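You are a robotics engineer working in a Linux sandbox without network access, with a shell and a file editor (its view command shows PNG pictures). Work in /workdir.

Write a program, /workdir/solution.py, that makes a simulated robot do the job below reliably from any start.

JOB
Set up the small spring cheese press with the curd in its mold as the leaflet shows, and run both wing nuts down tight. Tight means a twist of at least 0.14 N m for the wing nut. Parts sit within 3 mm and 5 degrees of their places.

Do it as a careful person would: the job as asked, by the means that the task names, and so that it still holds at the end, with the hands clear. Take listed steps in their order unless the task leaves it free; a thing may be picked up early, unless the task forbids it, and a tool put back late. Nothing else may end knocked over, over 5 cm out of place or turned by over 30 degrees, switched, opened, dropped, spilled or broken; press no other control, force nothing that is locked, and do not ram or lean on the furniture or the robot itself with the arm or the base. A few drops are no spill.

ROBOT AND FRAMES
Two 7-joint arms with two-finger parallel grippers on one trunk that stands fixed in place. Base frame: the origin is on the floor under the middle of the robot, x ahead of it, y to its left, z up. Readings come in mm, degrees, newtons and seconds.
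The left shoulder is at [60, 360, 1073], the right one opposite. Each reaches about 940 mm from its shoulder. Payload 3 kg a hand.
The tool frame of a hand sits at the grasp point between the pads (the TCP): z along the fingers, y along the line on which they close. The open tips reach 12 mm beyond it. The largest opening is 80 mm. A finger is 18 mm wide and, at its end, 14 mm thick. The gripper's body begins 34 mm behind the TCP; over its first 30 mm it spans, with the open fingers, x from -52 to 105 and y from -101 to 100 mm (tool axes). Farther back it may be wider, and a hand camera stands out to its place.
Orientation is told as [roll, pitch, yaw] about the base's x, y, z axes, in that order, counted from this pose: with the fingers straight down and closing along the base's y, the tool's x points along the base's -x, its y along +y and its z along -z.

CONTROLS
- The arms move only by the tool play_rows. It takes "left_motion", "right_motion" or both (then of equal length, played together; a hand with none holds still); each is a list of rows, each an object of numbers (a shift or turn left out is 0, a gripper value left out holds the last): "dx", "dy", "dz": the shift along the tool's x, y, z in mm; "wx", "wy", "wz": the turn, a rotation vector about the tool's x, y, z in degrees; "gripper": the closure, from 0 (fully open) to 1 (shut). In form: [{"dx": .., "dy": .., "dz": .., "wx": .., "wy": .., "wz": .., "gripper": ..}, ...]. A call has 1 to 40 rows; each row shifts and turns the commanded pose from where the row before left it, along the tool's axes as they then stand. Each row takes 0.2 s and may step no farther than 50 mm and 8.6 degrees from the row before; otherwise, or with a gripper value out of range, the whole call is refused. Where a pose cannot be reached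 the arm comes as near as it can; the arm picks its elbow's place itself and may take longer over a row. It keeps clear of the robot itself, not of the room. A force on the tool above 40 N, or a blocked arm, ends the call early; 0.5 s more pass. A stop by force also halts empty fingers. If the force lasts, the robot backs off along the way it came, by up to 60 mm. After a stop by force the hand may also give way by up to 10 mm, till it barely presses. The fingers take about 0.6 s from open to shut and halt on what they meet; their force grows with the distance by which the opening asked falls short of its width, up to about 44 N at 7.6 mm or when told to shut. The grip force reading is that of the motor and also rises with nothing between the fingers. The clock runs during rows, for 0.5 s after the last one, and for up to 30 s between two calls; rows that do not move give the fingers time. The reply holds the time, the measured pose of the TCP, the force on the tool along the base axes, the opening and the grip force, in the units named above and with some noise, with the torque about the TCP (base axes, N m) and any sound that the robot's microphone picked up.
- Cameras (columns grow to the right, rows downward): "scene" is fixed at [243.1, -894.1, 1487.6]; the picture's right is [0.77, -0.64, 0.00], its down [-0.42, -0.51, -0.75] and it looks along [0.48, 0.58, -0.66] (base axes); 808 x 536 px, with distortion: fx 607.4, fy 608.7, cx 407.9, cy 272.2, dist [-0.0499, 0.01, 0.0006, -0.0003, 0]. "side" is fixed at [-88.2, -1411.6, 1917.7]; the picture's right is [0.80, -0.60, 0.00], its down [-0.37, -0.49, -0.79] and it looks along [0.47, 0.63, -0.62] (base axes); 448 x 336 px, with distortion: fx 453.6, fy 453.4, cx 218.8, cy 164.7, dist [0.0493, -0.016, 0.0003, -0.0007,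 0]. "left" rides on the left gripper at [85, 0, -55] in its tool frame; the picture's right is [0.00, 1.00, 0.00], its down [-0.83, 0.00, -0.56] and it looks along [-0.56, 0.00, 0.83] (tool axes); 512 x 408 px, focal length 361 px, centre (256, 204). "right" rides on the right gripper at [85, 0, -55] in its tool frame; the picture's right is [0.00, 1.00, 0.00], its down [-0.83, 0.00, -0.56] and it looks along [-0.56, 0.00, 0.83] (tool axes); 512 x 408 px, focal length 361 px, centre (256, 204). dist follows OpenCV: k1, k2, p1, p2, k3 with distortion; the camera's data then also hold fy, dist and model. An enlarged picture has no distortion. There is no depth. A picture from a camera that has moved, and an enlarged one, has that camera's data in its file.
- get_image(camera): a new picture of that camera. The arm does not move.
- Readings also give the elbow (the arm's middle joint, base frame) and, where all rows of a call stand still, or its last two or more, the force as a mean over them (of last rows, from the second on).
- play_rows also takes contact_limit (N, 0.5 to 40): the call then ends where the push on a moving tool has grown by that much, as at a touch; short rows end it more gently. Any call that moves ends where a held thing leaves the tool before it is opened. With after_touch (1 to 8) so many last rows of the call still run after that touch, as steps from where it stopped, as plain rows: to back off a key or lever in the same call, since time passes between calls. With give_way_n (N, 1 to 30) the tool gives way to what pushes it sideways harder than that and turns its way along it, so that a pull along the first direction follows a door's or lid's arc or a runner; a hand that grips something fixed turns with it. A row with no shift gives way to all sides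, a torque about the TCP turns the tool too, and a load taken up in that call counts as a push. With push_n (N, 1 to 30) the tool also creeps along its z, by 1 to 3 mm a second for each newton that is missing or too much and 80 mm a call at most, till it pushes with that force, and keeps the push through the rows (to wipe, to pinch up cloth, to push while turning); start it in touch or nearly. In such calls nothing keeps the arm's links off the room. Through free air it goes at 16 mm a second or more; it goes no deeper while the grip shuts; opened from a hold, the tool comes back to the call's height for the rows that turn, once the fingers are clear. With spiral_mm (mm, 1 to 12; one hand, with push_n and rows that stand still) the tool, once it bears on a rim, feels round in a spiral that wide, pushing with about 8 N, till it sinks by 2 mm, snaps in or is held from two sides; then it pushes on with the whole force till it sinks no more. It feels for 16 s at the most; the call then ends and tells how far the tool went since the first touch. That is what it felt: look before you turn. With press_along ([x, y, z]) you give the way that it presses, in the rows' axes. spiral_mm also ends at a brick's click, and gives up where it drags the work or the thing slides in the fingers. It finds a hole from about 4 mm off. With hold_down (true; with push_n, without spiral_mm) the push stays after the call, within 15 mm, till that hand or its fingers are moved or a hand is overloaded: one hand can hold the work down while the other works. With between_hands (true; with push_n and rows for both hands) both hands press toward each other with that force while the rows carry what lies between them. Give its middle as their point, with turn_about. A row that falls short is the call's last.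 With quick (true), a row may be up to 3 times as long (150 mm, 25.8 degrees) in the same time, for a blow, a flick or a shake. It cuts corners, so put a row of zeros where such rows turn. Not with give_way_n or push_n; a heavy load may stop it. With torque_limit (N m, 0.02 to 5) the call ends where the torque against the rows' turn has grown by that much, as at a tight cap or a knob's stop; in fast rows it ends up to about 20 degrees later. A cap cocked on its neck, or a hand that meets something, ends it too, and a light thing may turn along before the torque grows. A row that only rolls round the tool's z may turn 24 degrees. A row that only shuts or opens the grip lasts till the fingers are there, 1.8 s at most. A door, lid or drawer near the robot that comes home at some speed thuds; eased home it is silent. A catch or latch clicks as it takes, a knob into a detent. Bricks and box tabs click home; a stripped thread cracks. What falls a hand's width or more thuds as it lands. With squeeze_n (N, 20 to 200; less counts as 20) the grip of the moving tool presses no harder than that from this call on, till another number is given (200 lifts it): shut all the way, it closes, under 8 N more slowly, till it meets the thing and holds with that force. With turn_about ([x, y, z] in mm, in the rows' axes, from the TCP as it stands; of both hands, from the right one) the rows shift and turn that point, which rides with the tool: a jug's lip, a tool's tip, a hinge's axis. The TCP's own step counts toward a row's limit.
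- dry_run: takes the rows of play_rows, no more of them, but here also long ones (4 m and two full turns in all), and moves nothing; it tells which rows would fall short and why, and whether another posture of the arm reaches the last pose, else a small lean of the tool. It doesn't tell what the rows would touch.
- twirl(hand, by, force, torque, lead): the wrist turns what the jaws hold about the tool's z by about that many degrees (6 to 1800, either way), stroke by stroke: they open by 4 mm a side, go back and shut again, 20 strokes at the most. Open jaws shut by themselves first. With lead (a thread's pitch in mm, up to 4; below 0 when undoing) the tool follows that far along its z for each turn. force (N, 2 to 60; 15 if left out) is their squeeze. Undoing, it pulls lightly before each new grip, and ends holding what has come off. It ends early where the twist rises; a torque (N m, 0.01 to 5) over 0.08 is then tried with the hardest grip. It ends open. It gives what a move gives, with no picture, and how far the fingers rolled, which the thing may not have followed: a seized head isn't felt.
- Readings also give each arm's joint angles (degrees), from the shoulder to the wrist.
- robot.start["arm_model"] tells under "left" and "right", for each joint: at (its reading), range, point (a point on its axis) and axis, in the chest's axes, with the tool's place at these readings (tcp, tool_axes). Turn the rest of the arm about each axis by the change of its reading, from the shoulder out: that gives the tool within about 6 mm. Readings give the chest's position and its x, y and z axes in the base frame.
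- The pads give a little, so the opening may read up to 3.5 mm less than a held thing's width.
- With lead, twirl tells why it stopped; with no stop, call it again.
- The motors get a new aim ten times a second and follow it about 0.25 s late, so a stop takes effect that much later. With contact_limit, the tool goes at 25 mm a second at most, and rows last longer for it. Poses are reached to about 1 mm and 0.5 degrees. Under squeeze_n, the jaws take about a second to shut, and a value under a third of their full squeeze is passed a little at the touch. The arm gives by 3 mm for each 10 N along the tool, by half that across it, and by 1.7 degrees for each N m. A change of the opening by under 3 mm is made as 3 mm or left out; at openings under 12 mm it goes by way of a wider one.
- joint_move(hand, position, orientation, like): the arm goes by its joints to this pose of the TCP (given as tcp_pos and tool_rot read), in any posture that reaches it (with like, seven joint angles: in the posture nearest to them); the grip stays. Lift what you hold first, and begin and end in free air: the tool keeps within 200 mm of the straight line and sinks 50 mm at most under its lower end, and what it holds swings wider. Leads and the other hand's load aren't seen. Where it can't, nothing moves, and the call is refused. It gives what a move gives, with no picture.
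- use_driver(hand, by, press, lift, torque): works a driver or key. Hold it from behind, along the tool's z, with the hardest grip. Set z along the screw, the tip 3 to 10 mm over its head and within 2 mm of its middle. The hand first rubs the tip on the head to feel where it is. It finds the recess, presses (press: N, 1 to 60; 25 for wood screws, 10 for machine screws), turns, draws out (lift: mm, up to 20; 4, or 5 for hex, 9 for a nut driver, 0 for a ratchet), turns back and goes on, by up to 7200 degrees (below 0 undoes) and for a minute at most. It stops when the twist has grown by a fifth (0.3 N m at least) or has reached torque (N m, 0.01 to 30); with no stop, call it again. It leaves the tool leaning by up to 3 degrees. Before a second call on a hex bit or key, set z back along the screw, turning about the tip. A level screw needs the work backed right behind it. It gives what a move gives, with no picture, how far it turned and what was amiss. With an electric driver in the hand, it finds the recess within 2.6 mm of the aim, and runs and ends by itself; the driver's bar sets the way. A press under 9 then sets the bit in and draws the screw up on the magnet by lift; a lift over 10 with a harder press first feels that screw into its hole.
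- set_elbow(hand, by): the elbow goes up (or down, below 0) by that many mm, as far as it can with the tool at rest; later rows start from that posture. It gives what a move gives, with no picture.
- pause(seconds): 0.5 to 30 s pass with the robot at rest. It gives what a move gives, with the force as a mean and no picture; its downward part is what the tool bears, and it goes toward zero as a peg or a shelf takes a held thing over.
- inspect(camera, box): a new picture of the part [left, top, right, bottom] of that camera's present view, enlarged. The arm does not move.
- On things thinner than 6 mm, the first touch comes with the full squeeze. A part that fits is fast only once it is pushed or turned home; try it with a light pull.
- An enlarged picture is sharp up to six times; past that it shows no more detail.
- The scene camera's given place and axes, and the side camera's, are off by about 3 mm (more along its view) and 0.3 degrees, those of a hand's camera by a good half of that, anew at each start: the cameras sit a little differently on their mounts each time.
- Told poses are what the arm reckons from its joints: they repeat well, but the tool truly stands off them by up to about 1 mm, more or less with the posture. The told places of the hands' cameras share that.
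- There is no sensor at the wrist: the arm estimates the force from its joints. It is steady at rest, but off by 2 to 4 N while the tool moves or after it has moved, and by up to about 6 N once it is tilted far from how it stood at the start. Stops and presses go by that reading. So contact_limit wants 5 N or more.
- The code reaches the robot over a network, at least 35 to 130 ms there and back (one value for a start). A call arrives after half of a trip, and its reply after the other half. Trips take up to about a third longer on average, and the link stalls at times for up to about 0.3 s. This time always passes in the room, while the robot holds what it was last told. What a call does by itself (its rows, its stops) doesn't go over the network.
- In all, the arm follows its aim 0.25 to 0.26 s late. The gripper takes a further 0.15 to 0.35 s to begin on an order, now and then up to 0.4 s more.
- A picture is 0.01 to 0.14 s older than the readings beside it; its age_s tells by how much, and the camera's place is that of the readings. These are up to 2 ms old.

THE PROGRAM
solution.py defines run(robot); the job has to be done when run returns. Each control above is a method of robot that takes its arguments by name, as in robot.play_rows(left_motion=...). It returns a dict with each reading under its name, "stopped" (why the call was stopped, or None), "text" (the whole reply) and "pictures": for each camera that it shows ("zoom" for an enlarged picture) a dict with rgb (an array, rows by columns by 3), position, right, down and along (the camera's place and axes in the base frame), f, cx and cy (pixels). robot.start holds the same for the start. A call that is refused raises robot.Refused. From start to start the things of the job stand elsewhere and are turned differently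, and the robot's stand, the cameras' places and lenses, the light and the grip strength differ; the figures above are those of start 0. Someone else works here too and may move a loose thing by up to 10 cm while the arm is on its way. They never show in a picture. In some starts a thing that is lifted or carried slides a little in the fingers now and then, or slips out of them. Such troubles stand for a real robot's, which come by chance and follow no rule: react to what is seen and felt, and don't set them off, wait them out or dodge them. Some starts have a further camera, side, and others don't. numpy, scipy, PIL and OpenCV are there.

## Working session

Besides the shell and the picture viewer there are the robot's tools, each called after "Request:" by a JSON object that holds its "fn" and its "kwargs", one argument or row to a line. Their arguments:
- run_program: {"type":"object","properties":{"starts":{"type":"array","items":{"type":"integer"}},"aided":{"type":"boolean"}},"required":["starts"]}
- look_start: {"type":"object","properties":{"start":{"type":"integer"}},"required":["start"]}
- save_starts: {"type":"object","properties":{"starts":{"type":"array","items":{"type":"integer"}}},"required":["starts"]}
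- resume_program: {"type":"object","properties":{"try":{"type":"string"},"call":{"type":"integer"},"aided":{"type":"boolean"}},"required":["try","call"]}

Start 0 reads:
time: 0.0
left_tcp_pos: [618.3, -26.4, 1063.8]
left_tool_rot: [0.1, -0.1, -0.4]
left_wrist_force: [0.0, 0.0, 0.0]
left_moment: [0.0, 0.0, 0.0]
left_grip_width: 80.1
left_gripper_force: 0.0
left_joint angles: [29.3, 23.8, 6.6, 87.0, -3.0, 69.3, 36.0]
left_elbow: [232.0, 253.1, 1329.0]
right_tcp_pos: [369.5, -410.8, 1003.9]
right_tool_rot: [0.0, 0.0, 0.0]
right_wrist_force: [0.0, 0.0, 0.0]
right_moment: [0.0, 0.0, 0.0]
right_grip_width: 80.1
right_gripper_force: 0.0
right_joint angles: [5.3, -39.8, -15.6, 164.6, -12.2, 54.7, 0.2]
right_elbow: [-79.1, -395.0, 1367.1]
chest position: [0.1, 0.1, 1073.1]
chest axes: [[1.0, -0.0004, 0.0], [0.0004, 1.0, 0.0], [0.0, 0.0, 1.0]]
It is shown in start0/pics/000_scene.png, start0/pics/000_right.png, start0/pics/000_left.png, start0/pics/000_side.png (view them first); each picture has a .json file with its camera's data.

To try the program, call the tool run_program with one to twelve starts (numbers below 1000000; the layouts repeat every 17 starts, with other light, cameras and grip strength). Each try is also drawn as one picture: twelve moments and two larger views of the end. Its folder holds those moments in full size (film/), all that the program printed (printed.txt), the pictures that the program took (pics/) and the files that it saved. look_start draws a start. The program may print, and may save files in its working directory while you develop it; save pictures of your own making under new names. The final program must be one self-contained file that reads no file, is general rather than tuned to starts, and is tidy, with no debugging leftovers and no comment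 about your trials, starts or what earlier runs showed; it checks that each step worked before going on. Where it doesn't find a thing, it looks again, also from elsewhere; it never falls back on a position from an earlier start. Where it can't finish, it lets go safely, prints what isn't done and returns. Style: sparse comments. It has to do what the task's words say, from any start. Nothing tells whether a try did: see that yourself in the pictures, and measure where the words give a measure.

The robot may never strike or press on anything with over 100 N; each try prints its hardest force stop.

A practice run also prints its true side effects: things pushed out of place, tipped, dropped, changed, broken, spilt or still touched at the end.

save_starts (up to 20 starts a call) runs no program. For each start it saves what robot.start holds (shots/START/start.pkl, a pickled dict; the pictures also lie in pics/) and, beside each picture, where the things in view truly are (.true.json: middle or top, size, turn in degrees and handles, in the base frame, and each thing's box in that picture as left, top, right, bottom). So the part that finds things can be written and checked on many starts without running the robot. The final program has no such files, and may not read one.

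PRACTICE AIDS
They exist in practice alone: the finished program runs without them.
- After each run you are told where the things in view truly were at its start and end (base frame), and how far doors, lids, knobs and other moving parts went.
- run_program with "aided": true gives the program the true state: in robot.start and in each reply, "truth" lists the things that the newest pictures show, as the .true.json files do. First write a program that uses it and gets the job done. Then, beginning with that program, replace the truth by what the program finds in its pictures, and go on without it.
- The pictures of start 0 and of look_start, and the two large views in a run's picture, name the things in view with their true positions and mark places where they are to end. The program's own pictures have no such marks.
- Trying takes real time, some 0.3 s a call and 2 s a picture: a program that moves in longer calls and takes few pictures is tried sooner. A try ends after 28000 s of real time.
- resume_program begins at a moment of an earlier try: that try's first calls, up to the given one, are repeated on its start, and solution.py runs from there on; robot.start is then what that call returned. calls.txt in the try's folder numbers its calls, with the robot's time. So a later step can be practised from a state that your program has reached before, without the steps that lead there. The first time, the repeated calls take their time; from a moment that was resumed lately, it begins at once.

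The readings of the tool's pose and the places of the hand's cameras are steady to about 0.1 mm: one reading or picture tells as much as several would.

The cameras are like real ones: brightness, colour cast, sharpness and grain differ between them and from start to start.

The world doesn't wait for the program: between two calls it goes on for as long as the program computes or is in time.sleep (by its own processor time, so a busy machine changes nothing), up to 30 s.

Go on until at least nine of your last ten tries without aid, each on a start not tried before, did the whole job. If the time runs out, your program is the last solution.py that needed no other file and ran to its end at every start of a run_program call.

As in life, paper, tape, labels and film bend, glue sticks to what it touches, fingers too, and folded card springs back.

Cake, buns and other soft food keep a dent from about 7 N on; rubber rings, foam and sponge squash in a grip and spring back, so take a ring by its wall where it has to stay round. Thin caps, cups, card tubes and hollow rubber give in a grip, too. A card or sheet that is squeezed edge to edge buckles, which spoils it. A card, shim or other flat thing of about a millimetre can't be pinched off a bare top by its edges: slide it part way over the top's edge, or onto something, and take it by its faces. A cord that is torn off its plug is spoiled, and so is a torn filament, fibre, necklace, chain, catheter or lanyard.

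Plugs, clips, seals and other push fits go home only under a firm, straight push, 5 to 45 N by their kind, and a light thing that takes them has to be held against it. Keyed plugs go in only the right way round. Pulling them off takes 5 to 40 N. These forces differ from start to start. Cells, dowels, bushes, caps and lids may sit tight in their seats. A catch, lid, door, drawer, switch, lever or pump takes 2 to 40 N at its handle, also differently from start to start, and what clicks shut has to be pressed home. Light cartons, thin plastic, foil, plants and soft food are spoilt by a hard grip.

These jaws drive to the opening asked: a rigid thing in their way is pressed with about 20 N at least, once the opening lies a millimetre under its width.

```bash
cd /workdir; ls -laR . | head -60; cat start0/pics/*.json; nproc; free -g; python3 -c "import cv2,scipy,numpy;print(cv2.__version__,scipy.__version__,numpy.__version__)"
```

```text
.:
total 16
drwxr-xr-x  4 agent agent 4096 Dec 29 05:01 .
drwxr-xr-x 22 root  root  4096 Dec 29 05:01 ..
drwxr-xr-x  2 agent agent 4096 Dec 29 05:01 pics
drwxr-xr-x  3 agent agent 4096 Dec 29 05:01 start0

./pics:
total 8
drwxr-xr-x 2 agent agent 4096 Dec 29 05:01 .
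drwxr-xr-x 4 agent agent 4096 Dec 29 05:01 ..

./start0:
total 12
drwxr-xr-x 3 agent agent 4096 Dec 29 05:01 .
drwxr-xr-x 4 agent agent 4096 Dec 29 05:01 ..
drwxr-xr-x 2 agent agent 4096 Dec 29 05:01 pics

./start0/pics:
total 1512
drwxr-xr-x 2 agent agent   4096 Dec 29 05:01 .
drwxr-xr-x 3 agent agent   4096 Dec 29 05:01 ..
-rw-r--r-- 1 agent agent    195 Jan  1  1970 000_left.json
-rw-r--r-- 1 agent agent 296175 Jan  1  1970 000_left.png
-rw-r--r-- 1 agent agent    196 Jan  1  1970 000_right.json
-rw-r--r-- 1 agent agent 286982 Jan  1  1970 000_right.png
-rw-r--r-- 1 agent agent    273 Jan  1  1970 000_scene.json
-rw-r--r-- 1 agent agent 669513 Jan  1  1970 000_scene.png
-rw-r--r-- 1 agent agent    275 Jan  1  1970 000_side.json
-rw-r--r-- 1 agent agent 261707 Jan  1  1970 000_side.png
{"position": [532.7, -26.0, 1118.1], "right": [0.0068, 1.0, -0.0001], "down": [0.8262, -0.0056, 0.5634], "along": [0.5634, -0.0039, -0.8262], "f": 361.0, "cx": 256.0, "cy": 204.0, "age_s": 0.025}{"position": [284.1, -411.0, 1059.2], "right": [-0.0011, 1.0, -0.0014], "down": [0.8272, 0.0016, 0.5619], "along": [0.5619, -0.0005, -0.8272], "f": 361.0, "cx": 256.0, "cy": 204.0, "age_s": 0.021}{"position": [243.1, -894.1, 1487.6], "right": [0.7694, -0.6387, 0.0], "down": [-0.421, -0.5071, -0.7521], "along": [0.4804, 0.5787, -0.6591], "f": 607.4, "cx": 407.9, "cy": 272.2, "fy": 608.7, "dist": [-0.0499, 0.01, 0.0006, -0.0003, 0], "model": "radial", "age_s": 0.047}{"position": [-88.2, -1411.6, 1917.7], "right": [0.8001, -0.5999, 0.0], "down": [-0.3711, -0.495, -0.7856], "along": [0.4713, 0.6286, -0.6187], "f": 453.6, "cx": 218.8, "cy": 164.7, "fy": 453.4, "dist": [0.0493, -0.016, 0.0003, -0.0007, 0], "model": "radial", "age_s": 0.028}2
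               total        used        free      shared  buff/cache   available
Mem:               3           0           3           0           0           3
Swap:              0           0           0
4.12.0 1.16.1 2.3.5
```

View /workdir/start0/pics/000_scene.png

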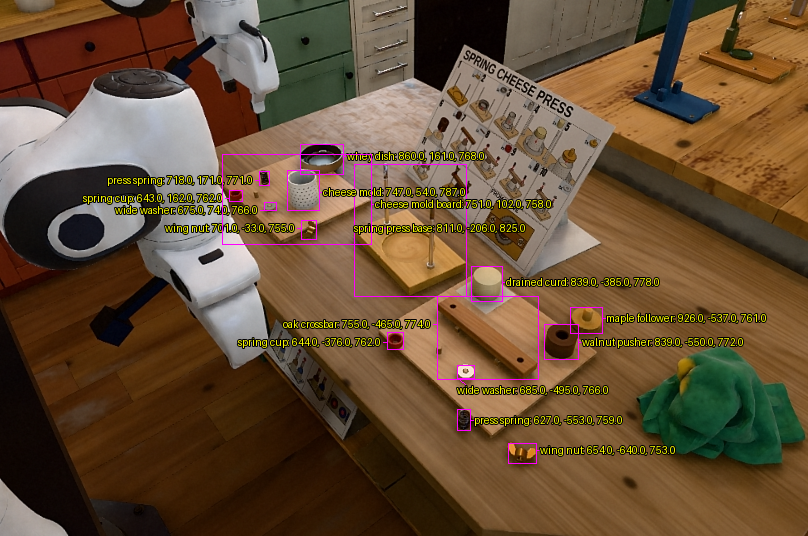

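View /workdir/start0/pics/000_right.png

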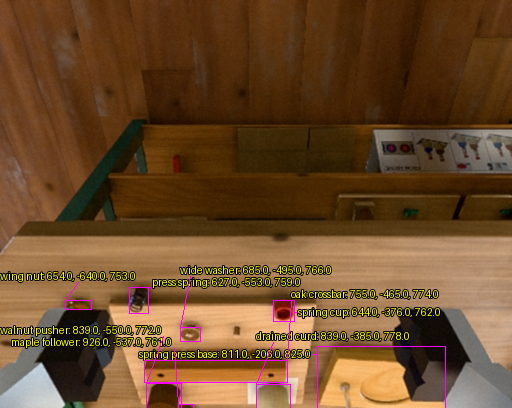

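View /workdir/start0/pics/000_left.png

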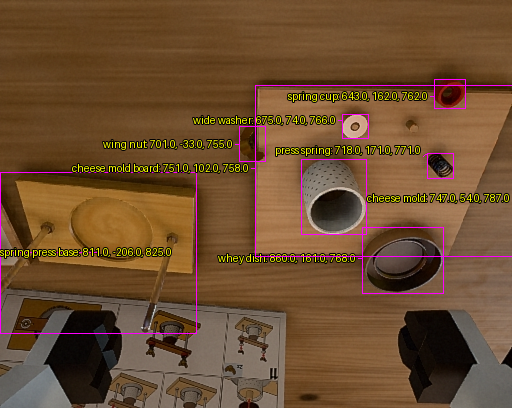

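View /workdir/start0/pics/000_side.png

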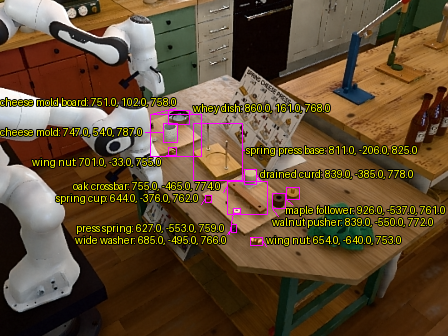

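Request:
{"fn": "save_starts", "kwargs": {
  "starts": [0,1,2,3,4,5,6,7,8,9,10,11,12,13,14,15,16]
}}

```text
shots/0: start.pkl, pics/000_scene.true.json, pics/000_right.true.json, pics/000_left.true.json, pics/000_side.true.json
shots/1: start.pkl, pics/000_scene.true.json, pics/000_right.true.json, pics/000_left.true.json, pics/000_side.true.json
shots/2: start.pkl, pics/000_scene.true.json, pics/000_right.true.json, pics/000_left.true.json, pics/000_side.true.json
shots/3: start.pkl, pics/000_scene.true.json, pics/000_right.true.json, pics/000_left.true.json, pics/000_side.true.json
shots/4: start.pkl, pics/000_scene.true.json, pics/000_right.true.json, pics/000_left.true.json, pics/000_side.true.json
shots/5: start.pkl, pics/000_scene.true.json, pics/000_right.true.json, pics/000_left.true.json, pics/000_side.true.json
shots/6: start.pkl, pics/000_scene.true.json, pics/000_right.true.json, pics/000_left.true.json, pics/000_side.true.json
shots/7: start.pkl, pics/000_scene.true.json, pics/000_right.true.json, pics/000_left.true.json, pics/000_side.true.json
shots/8: start.pkl, pics/000_scene.true.json, pics/000_right.true.json, pics/000_left.true.json, pics/000_side.true.json
shots/9: start.pkl, pics/000_scene.true.json, pics/000_right.true.json, pics/000_left.true.json, pics/000_side.true.json
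shots/10: start.pkl, pics/000_scene.true.json, pics/000_right.true.json, pics/000_left.true.json, pics/000_side.true.json
shots/11: start.pkl, pics/000_scene.true.json, pics/000_right.true.json, pics/000_left.true.json, pics/000_side.true.json
shots/12: start.pkl, pics/000_scene.true.json, pics/000_right.true.json, pics/000_left.true.json, pics/000_side.true.json
shots/13: start.pkl, pics/000_scene.true.json, pics/000_right.true.json, pics/000_left.true.json, pics/000_side.true.json
shots/14: start.pkl, pics/000_scene.true.json, pics/000_right.true.json, pics/000_left.true.json, pics/000_side.true.json
shots/15: start.pkl, pics/000_scene.true.json, pics/000_right.true.json, pics/000_left.true.json, pics/000_side.true.json
shots/16: start.pkl, pics/000_scene.true.json, pics/000_right.true.json, pics/000_left.true.json, pics/000_side.true.json
```

```bash
cd /workdir; ls -R shots/0; cat shots/0/pics/000_scene.true.json; python3 -c "
import pickle
d=pickle.load(open('shots/0/start.pkl','rb'))
for k,v in d.items():
    if k=='pictures':
        for c,p in v.items(): print(c,{a:(b if a!='rgb' else b.shape) for a,b in p.items()})
    else: print(k,':',v)
"
```

```text
shots/0:
pics
start.pkl

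shots/0/pics:
000_left.json
000_left.png
000_left.true.json
000_right.json
000_right.png
000_right.true.json
000_scene.json
000_scene.png
000_scene.true.json
000_side.json
000_side.png
000_side.true.json
{"time_s": 0.0, "things": [{"name": "spring press base", "centre": [811.0, -206.0, 825.0], "size": [200.0, 124.0, 160.0], "yaw": -97.0, "tilt": 0, "foot_top_z": [745.0, 904.0], "box": [354, 164, 466, 296]}, {"name": "whey dish", "centre": [860.0, 161.0, 768.0], "size": [96.0, 96.0, 22.0], "yaw": 178.0, "tilt": 0, "foot_top_z": [757.0, 779.0], "box": [300, 144, 343, 174]}, {"name": "cheese mold", "centre": [747.0, 54.0, 787.0], "size": [59.0, 58.0, 60.0], "yaw": 94.0, "tilt": 0, "foot_top_z": [757.0, 817.0], "box": [287, 170, 319, 210]}, {"name": "drained curd", "centre": [839.0, -385.0, 778.0], "size": [50.0, 50.0, 42.0], "yaw": -90.0, "tilt": 0, "foot_top_z": [757.0, 799.0], "box": [471, 266, 502, 301]}, {"name": "maple follower", "centre": [926.0, -537.0, 761.0], "size": [51.0, 50.0, 32.0], "yaw": 36.0, "tilt": 0, "foot_top_z": [745.0, 777.0], "box": [570, 307, 602, 333]}, {"name": "walnut pusher", "centre": [839.0, -550.0, 772.0], "size": [47.0, 47.0, 30.0], "yaw": -90.0, "tilt": 0, "foot_top_z": [757.0, 787.0], "box": [544, 324, 578, 359]}, {"name": "oak crossbar", "centre": [755.0, -465.0, 774.0], "size": [192.0, 32.0, 14.0], "yaw": -90.0, "tilt": 0, "foot_top_z": [767.0, 781.0], "box": [437, 296, 538, 379]}, {"name": "spring cup", "centre": [643.0, 162.0, 762.0], "size": [25.0, 25.0, 11.0], "yaw": -107.0, "tilt": 0, "foot_top_z": [757.0, 768.0], "box": [229, 190, 242, 201]}, {"name": "press spring", "centre": [718.0, 171.0, 771.0], "size": [17.0, 17.0, 28.0], "yaw": -9.0, "tilt": 0, "foot_top_z": [757.0, 785.0], "box": [259, 171, 269, 185]}, {"name": "wide washer",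 "centre": [675.0, 74.0, 766.0], "size": [25.0, 25.0, 2.0], "yaw": -91.0, "tilt": 0, "foot_top_z": [765.0, 767.0], "box": [264, 202, 276, 210]}, {"name": "spring cup", "centre": [644.0, -376.0, 762.0], "size": [25.0, 25.0, 11.0], "yaw": 163.0, "tilt": 0, "foot_top_z": [757.0, 768.0], "box": [387, 332, 403, 349]}, {"name": "press spring", "centre": [627.0, -553.0, 759.0], "size": [17.0, 17.0, 28.0], "yaw": -134.0, "tilt": 0, "foot_top_z": [745.0, 773.0], "box": [457, 409, 470, 430]}, {"name": "wide washer", "centre": [685.0, -495.0, 766.0], "size": [25.0, 25.0, 2.0], "yaw": -90.0, "tilt": 0, "foot_top_z": [765.0, 767.0], "box": [457, 365, 474, 378]}, {"name": "wing nut", "centre": [701.0, -33.0, 755.0], "size": [39.0, 17.0, 21.0], "yaw": -156.0, "tilt": 80, "foot_top_z": [737.0, 772.0], "box": [301, 220, 316, 239]}, {"name": "wing nut", "centre": [654.0, -640.0, 753.0], "size": [39.0, 17.0, 21.0], "yaw": 124.0, "tilt": 90, "foot_top_z": [745.0, 762.0], "box": [508, 443, 536, 463]}, {"name": "cheese mold board", "centre": [751.0, 102.0, 758.0], "size": [260.0, 220.0, 26.0], "yaw": -91.0, "tilt": 0, "foot_top_z": [745.0, 771.0], "box": [222, 154, 371, 244]}]}stopped : None
text : time: 0.0
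left_tcp_pos: [618.3, -26.4, 1063.8]
left_tool_rot: [0.1, -0.1, -0.4]
left_wrist_force: [0.0, 0.0, 0.0]
left_moment: [0.0, 0.0, 0.0]
left_grip_width: 80.1
left_gripper_force: 0.0
left_joint angles: [29.3, 23.8, 6.6, 87.0, -3.0, 69.3, 36.0]
left_elbow: [232.0, 253.1, 1329.0]
right_tcp_pos: [369.5, -410.8, 1003.9]
right_tool_rot: [0.0, 0.0, 0.0]
right_wrist_force: [0.0, 0.0, 0.0]
right_moment: [0.0, 0.0, 0.0]
right_grip_width: 80.1
right_gripper_force: 0.0
right_joint angles: [5.3, -39.8, -15.6, 164.6, -12.2, 54.7, 0.2]
right_elbow: [-79.1, -395.0, 1367.1]
chest position: [0.1, 0.1, 1073.1]
chest axes: [[1.0, -0.0004, 0.0], [0.0004, 1.0, 0.0], [0.0, 0.0, 1.0]]
time : 0.0
left_tcp_pos : [618.3, -26.4, 1063.8]
left_tool_rot : [0.1, -0.1, -0.4]
left_wrist_force : [0.0, 0.0, 0.0]
left_moment : [0.0, 0.0, 0.0]
left_grip_width : 80.1
left_gripper_force : 0.0
left_joint angles : [29.3, 23.8, 6.6, 87.0, -3.0, 69.3, 36.0]
left_elbow : [232.0, 253.1, 1329.0]
right_tcp_pos : [369.5, -410.8, 1003.9]
right_tool_rot : [0.0, 0.0, 0.0]
right_wrist_force : [0.0, 0.0, 0.0]
right_moment : [0.0, 0.0, 0.0]
right_grip_width : 80.1
right_gripper_force : 0.0
right_joint angles : [5.3, -39.8, -15.6, 164.6, -12.2, 54.7, 0.2]
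right_elbow : [-79.1, -395.0, 1367.1]
chest position : [0.1, 0.1, 1073.1]
chest axes : [[1.0, -0.0004, 0.0], [0.0004, 1.0, 0.0], [0.0, 0.0, 1.0]]
scene {'position': array([ 243.1, -894.1, 1487.6]), 'right': array([ 0.7694, -0.6387,  0.    ]), 'down': array([-0.421 , -0.5071, -0.7521]), 'along': array([ 0.4804,  0.5787, -0.6591]), 'f': 607.4, 'cx': 407.9, 'cy': 272.2, 'fy': 608.7, 'dist': array([-0.0499,  0.01  ,  0.0006, -0.0003,  0.    ]), 'model': 'radial', 'age_s': 0.047, 'rgb': (536, 808, 3)}
right {'position': array([ 284.1, -411. , 1059.2]), 'right': array([-0.0011,  1.    , -0.0014]), 'down': array([0.8272, 0.0016, 0.5619]), 'along': array([ 5.619e-01, -5.000e-04, -8.272e-01]), 'f': 361.0, 'cx': 256.0, 'cy': 204.0, 'age_s': 0.021, 'rgb': (408, 512, 3)}
left {'position': array([ 532.7,  -26. , 1118.1]), 'right': array([ 6.8e-03,  1.0e+00, -1.0e-04]), 'down': array([ 0.8262, -0.0056,  0.5634]), 'along': array([ 0.5634, -0.0039, -0.8262]), 'f': 361.0, 'cx': 256.0, 'cy': 204.0, 'age_s': 0.025, 'rgb': (408, 512, 3)}
side {'position': array([  -88.2, -1411.6,  1917.7]), 'right': array([ 0.8001, -0.5999,  0.    ]), 'down': array([-0.3711, -0.495 , -0.7856]), 'along': array([ 0.4713,  0.6286, -0.6187]), 'f': 453.6, 'cx': 218.8, 'cy': 164.7, 'fy': 453.4, 'dist': array([ 0.0493, -0.016 ,  0.0003, -0.0007,  0.    ]), 'model': 'radial', 'age_s': 0.028, 'rgb': (336, 448, 3)}
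arm_model : {'left': {'at': [29.31, 23.79, 6.61, 87.02, -2.99, 69.3, 36.01], 'range': [[-164.0, 164.0], [-99.0, 99.0], [-164.0, 164.0], [6.0, 174.0], [-164.0, 164.0], [-33.0, 179.0], [-209.0, 119.0]], 'point': [[60.0, 360.0, 0.0], [60.0, 360.0, 0.0], [171.1, 297.6, 289.2], [231.9, 252.6, 256.1], [547.0, 25.6, 197.8], [547.0, 25.6, 197.8], [618.1, -26.5, 90.9]], 'axis': [[0.0, 0.0, -1.0], [0.4896, 0.872, 0.0], [-0.3517, 0.1975, -0.915], [0.5782, 0.8146, -0.0464], [-0.7535, 0.5549, 0.3525], [0.5937, 0.8047, 0.0024], [-0.0022, -0.0013, 1.0]], 'slides': [False, False, False, False, False, False, False], 'tcp': [618.3, -26.4, -9.1], 'tool_axes': [[-1.0, 0.0072, -0.0022], [0.0071, 1.0, 0.0013], [0.0022, 0.0013, -1.0]]}, 'right': {'at': [5.27, -39.77, -15.61, 164.57, -12.16, 54.74, 0.18], 'range': [[-164.0, 164.0], [-99.0, 99.0], [-164.0, 164.0], [6.0, 174.0], [-164.0, 164.0], [-33.0, 179.0], [-209.0, 119.0]], 'point': [[60.0, -360.0, 0.0], [60.0, -360.0, 0.0], [-141.3, -378.6, 242.9], [-78.4, -395.1, 293.7], [281.8, -410.9, 138.0], [281.8, -410.9, 138.0], [369.8, -410.6, 31.0]], 'axis': [[0.0, 0.0, 1.0], [-0.0918, 0.9958, 0.0], [-0.637, -0.0587, 0.7686], [0.1176, 0.978, 0.1721], [0.8167, 0.0034, -0.5771], [-0.0041, 1.0, 0.0001], [0.0003, 0.0001, -1.0]], 'slides': [False, False, False, False, False, False, False], 'tcp': [369.9, -410.6, -69.0], 'tool_axes': [[-1.0, -0.0009, -0.0003], [-0.0009, 1.0, 0.0001], [0.0003, 0.0001, -1.0]]}}
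```

View /workdir/shots/0/pics/000_scene.png

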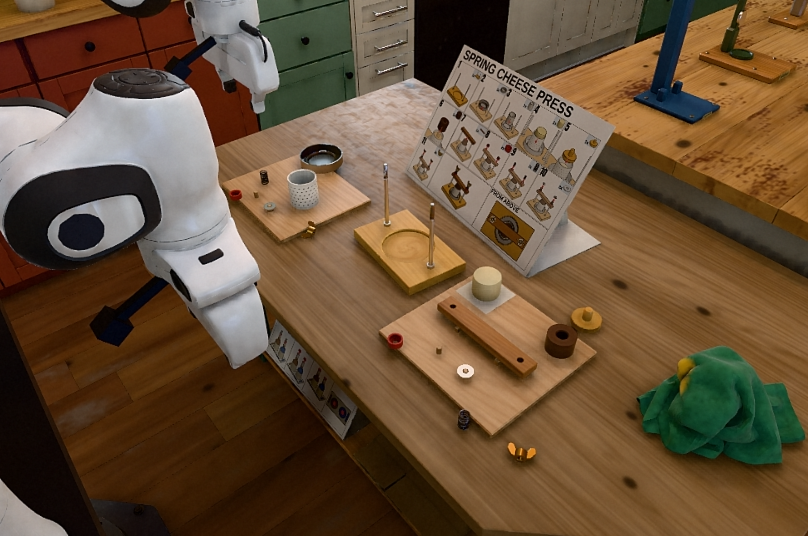

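```bash
cd /workdir; cat > solution.py <<'EOF'
import numpy as np
from PIL import Image
def run(robot):
    for i,b in enumerate([[400,40,620,280],[430,50,540,150],[500,90,620,210],[400,110,510,215],[460,140,570,270],[220,130,380,250],[350,150,480,300],[370,250,610,470]]):
        r=robot.inspect(camera='scene',box=b)
        p=r['pictures']['zoom']
        print(p['rgb'].shape,{k:v for k,v in p.items() if k!='rgb'})
        print(r['text'])
EOF
python3 - <<'EOF'
import json,glob
import cv2,numpy as np
for s in range(17):
    things={}
    for c in ['scene','side','left','right']:
        try: d=json.load(open(f'shots/{s}/pics/000_{c}.true.json'))
        except: continue
        for t in d['things']:
            things[(t['name'],tuple(t['centre']))]=t
    print('--- start',s)
    for k,t in sorted(things.items()):
        print('  ',t['name'],[int(x) for x in t['centre']],[int(x) for x in t['size']],int(t['yaw']),t['tilt'],[int(x) for x in t['foot_top_z']], {a:b for a,b in t.items() if a not in('name','centre','size','yaw','tilt','foot_top_z','box')} or '')
    if s>=5:break
ims=[cv2.imread(f'shots/{s}/pics/000_scene.png') for s in range(17)]
print([i.shape for i in ims])
EOF
```

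```text
--- start 0
   cheese mold [747, 54, 787] [59, 58, 60] 94 0 [757, 817] 
   cheese mold board [751, 102, 758] [260, 220, 26] -91 0 [745, 771] 
   drained curd [839, -385, 778] [50, 50, 42] -90 0 [757, 799] 
   maple follower [926, -537, 761] [51, 50, 32] 36 0 [745, 777] 
   oak crossbar [755, -465, 774] [192, 32, 14] -90 0 [767, 781] 
   press spring [627, -553, 759] [17, 17, 28] -134 0 [745, 773] 
   press spring [718, 171, 771] [17, 17, 28] -9 0 [757, 785] 
   spring cup [643, 162, 762] [25, 25, 11] -107 0 [757, 768] 
   spring cup [644, -376, 762] [25, 25, 11] 163 0 [757, 768] 
   spring press base [811, -206, 825] [200, 124, 160] -97 0 [745, 904] 
   walnut pusher [839, -550, 772] [47, 47, 30] -90 0 [757, 787] 
   whey dish [860, 161, 768] [96, 96, 22] 178 0 [757, 779] 
   wide washer [675, 74, 766] [25, 25, 2] -91 0 [765, 767] 
   wide washer [685, -495, 766] [25, 25, 2] -90 0 [765, 767] 
   wing nut [654, -640, 753] [39, 17, 21] 124 90 [745, 762] 
   wing nut [701, -33, 755] [39, 17, 21] -156 80 [737, 772] 
--- start 1
   cheese mold [759, 94, 787] [59, 58, 60] -62 0 [757, 817] 
   cheese mold board [760, 135, 758] [260, 220, 26] -90 0 [745, 771] 
   drained curd [839, -335, 778] [50, 50, 42] -90 0 [757, 799] 
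   maple follower [917, -390, 761] [51, 50, 32] 162 0 [745, 777] 
   oak crossbar [755, -415, 774] [192, 32, 14] -90 0 [767, 781] 
   press spring [633, 224, 759] [17, 17, 28] -15 0 [745, 773] 
   press spring [653, -388, 771] [17, 17, 28] -98 0 [757, 785] 
   spring cup [623, 125, 750] [25, 25, 11] 60 0 [745, 756] 
   spring cup [670, -310, 762] [25, 25, 11] -170 0 [757, 768] 
   spring press base [797, -119, 825] [200, 124, 160] -3 0 [745, 904] 
   walnut pusher [915, -484, 760] [47, 47, 30] 170 0 [745, 775] 
   whey dish [869, 241, 768] [96, 96, 22] 70 0 [757, 779] 
   wide washer [685, -445, 766] [25, 25, 2] -90 0 [765, 767] 
   wide washer [685, 105, 766] [25, 25, 2] -90 0 [765, 767] 
   wing nut [629, -553, 753] [39, 17, 21] -95 90 [745, 762] 
   wing nut [751, 10, 765] [39, 17, 21] -4 90 [757, 774] 
--- start 2
   cheese mold [791, 50, 787] [59, 58, 60] -72 0 [757, 817] 
   cheese mold board [775, 101, 758] [260, 220, 26] -92 0 [745, 771] 
   drained curd [839, -385, 778] [50, 50, 42] -90 0 [757, 799] 
   maple follower [839, -470, 773] [51, 50, 32] -90 0 [757, 789] 
   oak crossbar [755, -465, 774] [192, 32, 14] -90 0 [767, 781] 
   press spring [626, -416, 759] [17, 17, 28] 121 0 [745, 773] 
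   press spring [629, 197, 759] [17, 17, 28] -108 0 [745, 773] 
   spring cup [688, 175, 762] [25, 25, 11] -85 0 [757, 768] 
   spring cup [707, -397, 762] [25, 25, 11] 105 0 [757, 768] 
   spring press base [864, -122, 825] [200, 124, 160] -3 0 [745, 904] 
   walnut pusher [931, -421, 760] [47, 47, 30] -154 0 [745, 775] 
   whey dish [841, 180, 768] [96, 96, 22] 98 0 [757, 779] 
   wide washer [685, -495, 766] [25, 25, 2] -90 0 [765, 767] 
   wide washer [699, 74, 766] [25, 25, 2] -92 0 [765, 767] 
   wing nut [666, -78, 753] [39, 17, 21] 86 90 [745, 762] 
   wing nut [702, -624, 753] [39, 17, 21] 65 90 [745, 762] 
--- start 3
   cheese mold [800, 15, 787] [59, 58, 60] -90 0 [757, 817] 
   cheese mold board [760, 85, 758] [260, 220, 26] -90 0 [745, 771] 
   drained curd [839, -385, 778] [50, 50, 42] -90 0 [757, 799] 
   maple follower [827, -531, 773] [51, 50, 32] -79 0 [757, 789] 
   oak crossbar [755, -465, 774] [192, 32, 14] -90 0 [767, 781] 
   press spring [655, -419, 771] [17, 17, 28] -118 0 [757, 785] 
   press spring [741, 70, 771] [17, 17, 28] -29 0 [757, 785] 
   spring cup [685, -375, 762] [25, 25, 11] -90 0 [757, 768] 
   spring cup [706, 234, 757] [25, 25, 11] 179 90 [740, 773] 
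   spring press base [814, -200, 825] [200, 124, 160] -87 0 [745, 904] 
   walnut pusher [923, -520, 760] [47, 47, 30] 13 0 [745, 775] 
   whey dish [846, 130, 768] [96, 96, 22] -143 0 [757, 779] 
   wide washer [685, -495, 766] [25, 25, 2] -90 0 [765, 767] 
   wide washer [685, 55, 766] [25, 25, 2] -90 0 [765, 767] 
   wing nut [673, -625, 753] [39, 17, 21] -67 90 [745, 762] 
   wing nut [694, -78, 753] [39, 17, 21] -146 90 [745, 762] 
--- start 4
   cheese mold [755, 43, 787] [59, 58, 60] 47 0 [757, 817] 
   cheese mold board [762, 86, 758] [260, 220, 26] -90 0 [745, 771] 
   drained curd [843, -393, 778] [50, 50, 42] -89 0 [757, 799] 
   maple follower [845, -528, 773] [51, 50, 32] 59 0 [757, 789] 
   oak crossbar [760, -474, 774] [192, 32, 14] -89 0 [767, 781] 
   press spring [634, 62, 753] [17, 17, 28] -87 90 [742, 764] 
   press spring [691, -414, 771] [17, 17, 28] -89 0 [757, 785] 
   spring cup [686, 194, 762] [25, 25, 11] 159 0 [757, 768] 
   spring cup [793, -617, 757] [25, 25, 11] -5 90 [740, 773] 
   spring press base [779, -197, 825] [200, 124, 160] -165 0 [745, 904] 
   walnut pusher [934, -460, 760] [47, 47, 30] 67 0 [745, 775] 
   whey dish [806, 185, 768] [96, 96, 22] 77 0 [757, 779] 
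   wide washer [687, 55, 766] [25, 25, 2] -90 0 [765, 767] 
   wide washer [690, -505, 766] [25, 25, 2] -89 0 [765, 767] 
   wing nut [640, -17, 754] [39, 17, 21] -150 97 [738, 770] 
   wing nut [646, -546, 765] [39, 17, 21] -61 90 [757, 774] 
--- start 5
   cheese mold [800, 15, 787] [59, 58, 60] -90 0 [757, 817] 
   cheese mold board [760, 85, 758] [260, 220, 26] -90 0 [745, 771] 
   drained curd [839, -385, 778] [50, 50, 42] -90 0 [757, 799] 
   maple follower [860, -523, 773] [51, 50, 32] -103 0 [757, 789] 
   oak crossbar [755, -465, 774] [192, 32, 14] -90 0 [767, 781] 
   press spring [662, 138, 771] [17, 17, 28] -28 0 [757, 785] 
   press spring [670, -624, 759] [17, 17, 28] 41 0 [745, 773] 
   spring cup [638, 76, 756] [25, 25, 11] 127 31 [742, 770] 
   spring cup [685, -375, 762] [25, 25, 11] -90 0 [757, 768] 
   spring press base [816, -192, 825] [200, 124, 160] 5 0 [745, 904] 
   walnut pusher [931, -485, 760] [47, 47, 30] 78 0 [745, 775] 
   whey dish [820, 188, 768] [96, 96, 22] -120 0 [757, 779] 
   wide washer [685, -495, 766] [25, 25, 2] -90 0 [765, 767] 
   wide washer [685, 55, 766] [25, 25, 2] -90 0 [765, 767] 
   wing nut [723, -14, 765] [39, 17, 21] -21 90 [751, 779] 
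   wing nut [749, -610, 753] [39, 17, 21] -41 90 [745, 762] 
[(536, 808, 3), (536, 808, 3), (536, 808, 3), (536, 808, 3), (536, 808, 3), (536, 808, 3), (536, 808, 3), (536, 808, 3), (536, 808, 3), (536, 808, 3), (536, 808, 3), (536, 808, 3), (536, 808, 3), (536, 808, 3), (536, 808, 3), (536, 808, 3), (536, 808, 3)]
```

Request:
{"fn": "run_program", "kwargs": {
  "starts": [0]
}}

```text
start 0: the program ran to its end; ended at 0 s after 8 calls; force stops 0; side effects: none; picture: runs/002_start0/film.png
truly, at the start (base frame, mm): spring press base middle [811.0, -206.0, 825.0], turned -97.0 degrees; whey dish middle [860.0, 161.0, 768.0], turned 178.0 degrees; cheese mold middle [747.0, 54.0, 787.0], turned 94.0 degrees; drained curd middle [839.0, -385.0, 778.0], turned -90.0 degrees; maple follower middle [926.0, -537.0, 761.0], turned 36.0 degrees; walnut pusher middle [839.0, -550.0, 772.0], turned -90.0 degrees; oak crossbar middle [755.0, -465.0, 774.0], turned -90.0 degrees; spring cup middle [643.0, 162.0, 762.0], turned -107.0 degrees; press spring middle [718.0, 171.0, 771.0], turned -9.0 degrees; wide washer middle [675.0, 74.0, 766.0], turned -91.0 degrees; spring cup middle [644.0, -376.0, 762.0], turned 163.0 degrees; press spring middle [627.0, -553.0, 759.0], turned -134.0 degrees; wide washer middle [685.0, -495.0, 766.0], turned -90.0 degrees; wing nut middle [701.0, -33.0, 755.0], turned -156.0 degrees; wing nut middle [654.0, -640.0, 753.0], turned 124.0 degrees; cheese mold board middle [751.0, 102.0, 758.0], turned -91.0 degrees
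truly, at the end (base frame, mm): spring press base middle [811.0, -206.0, 825.0], turned -97.0 degrees; whey dish middle [860.0, 161.0, 768.0], turned 178.0 degrees; cheese mold middle [747.0, 54.0, 787.0], turned 94.0 degrees; drained curd middle [839.0, -385.0, 778.0], turned -90.0 degrees; maple follower middle [926.0, -537.0, 761.0], turned 36.0 degrees; walnut pusher middle [839.0, -550.0, 772.0], turned -90.0 degrees; oak crossbar middle [755.0, -465.0, 774.0], turned -90.0 degrees; spring cup middle [643.0, 162.0, 762.0], turned -107.0 degrees; press spring middle [718.0, 171.0, 771.0], turned -9.0 degrees; wide washer middle [675.0, 74.0, 766.0], turned -91.0 degrees; spring cup middle [644.0, -376.0, 762.0], turned 163.0 degrees; press spring middle [627.0, -553.0, 759.0], turned -134.0 degrees; wide washer middle [685.0, -495.0, 766.0], turned -90.0 degrees; wing nut middle [701.0, -33.0, 755.0], turned -156.0 degrees; wing nut middle [654.0, -640.0, 753.0], turned 124.0 degrees; cheese mold board middle [751.0, 102.0, 758.0], turned -91.0 degrees
(539, 808, 3) {'position': array([ 243.1, -894.1, 1487.6]), 'right': array([ 0.7694, -0.6387,  0.    ]), 'down': array([-0.421 , -0.5071, -0.7521]), 'along': array([ 0.4804,  0.5787, -0.6591]), 'f': 1347.8, 'cx': 174.1, 'cy': 521.3, 'age_s': 0.03}
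2.22 times; it has an f, cx and cy of its own
(539, 808, 3) {'position': array([ 243.1, -894.1, 1487.6]), 'right': array([ 0.7694, -0.6387,  0.    ]), 'down': array([-0.421 , -0.5071, -0.7521]), 'along': array([ 0.4804,  0.5787, -0.6591]), 'f': 3218.4, 'cx': -8.2, 'cy': 1186.1, 'age_s': 0.036}
5.30 times; it has an f, cx and cy of its own
(539, 808, 3) {'position': array([ 243.1, -894.1, 1487.6]), 'right': array([ 0.7694, -0.6387,  0.    ]), 'down': array([-0.421 , -0.5071, -0.7521]), 'along': array([ 0.4804,  0.5787, -0.6591]), 'f': 2690.0, 'cx': -275.4, 'cy': 814.2, 'age_s': 0.053}
4.43 times; it has an f, cx and cy of its own
(539, 808, 3) {'position': array([ 243.1, -894.1, 1487.6]), 'right': array([ 0.7694, -0.6387,  0.    ]), 'down': array([-0.421 , -0.5071, -0.7521]), 'along': array([ 0.4804,  0.5787, -0.6591]), 'f': 3098.7, 'cx': 162.3, 'cy': 830.0, 'age_s': 0.046}
5.10 times; it has an f, cx and cy of its own
(539, 808, 3) {'position': array([ 243.1, -894.1, 1487.6]), 'right': array([ 0.7694, -0.6387,  0.    ]), 'down': array([-0.421 , -0.5071, -0.7521]), 'along': array([ 0.4804,  0.5787, -0.6591]), 'f': 2504.3, 'cx': -39.9, 'cy': 547.5, 'age_s': 0.029}
4.12 times; it has an f, cx and cy of its own
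(539, 808, 3) {'position': array([ 243.1, -894.1, 1487.6]), 'right': array([ 0.7694, -0.6387,  0.    ]), 'down': array([-0.421 , -0.5071, -0.7521]), 'along': array([ 0.4804,  0.5787, -0.6591]), 'f': 2706.8, 'cx': 887.8, 'cy': 637.2, 'age_s': 0.035}
4.46 times; it has an f, cx and cy of its own
(539, 808, 3) {'position': array([ 243.1, -894.1, 1487.6]), 'right': array([ 0.7694, -0.6387,  0.    ]), 'down': array([-0.421 , -0.5071, -0.7521]), 'along': array([ 0.4804,  0.5787, -0.6591]), 'f': 2180.8, 'cx': 378.2, 'cy': 439.0, 'age_s': 0.052}
3.59 times; it has an f, cx and cy of its own
(539, 808, 3) {'position': array([ 243.1, -894.1, 1487.6]), 'right': array([ 0.7694, -0.6387,  0.    ]), 'down': array([-0.421 , -0.5071, -0.7521]), 'along': array([ 0.4804,  0.5787, -0.6591]), 'f': 1476.4, 'cx': 202.0, 'cy': 54.1, 'age_s': 0.035}
2.43 times; it has an f, cx and cy of its own
```

```bash
cd /workdir; ls -R runs/002_start0 | head -50; cat runs/002_start0/calls.txt
```

```text
runs/002_start0:
calls.txt
film
film.png
pics
printed.txt
solution.py

runs/002_start0/film:
00_0s.png
01_0s.png
02_0s.png
03_0s.png
04_0s.png
05_0s.png
06_0s.png
07_0s.png
08_0s.png
09_0s.png
10_0s.png
11_0s.png

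runs/002_start0/pics:
000_left.json
000_left.png
000_right.json
000_right.png
000_scene.json
000_scene.png
000_side.json
000_side.png
001_zoom.json
001_zoom.png
002_zoom.json
002_zoom.png
003_zoom.json
003_zoom.png
004_zoom.json
004_zoom.png
005_zoom.json
005_zoom.png
006_zoom.json
006_zoom.png
007_zoom.json
007_zoom.png
008_zoom.json
008_zoom.png
1 0.1 s inspect
2 0.1 s inspect
3 0.1 s inspect
4 0.2 s inspect
5 0.2 s inspect
6 0.3 s inspect
7 0.3 s inspect
8 0.4 s inspect
```

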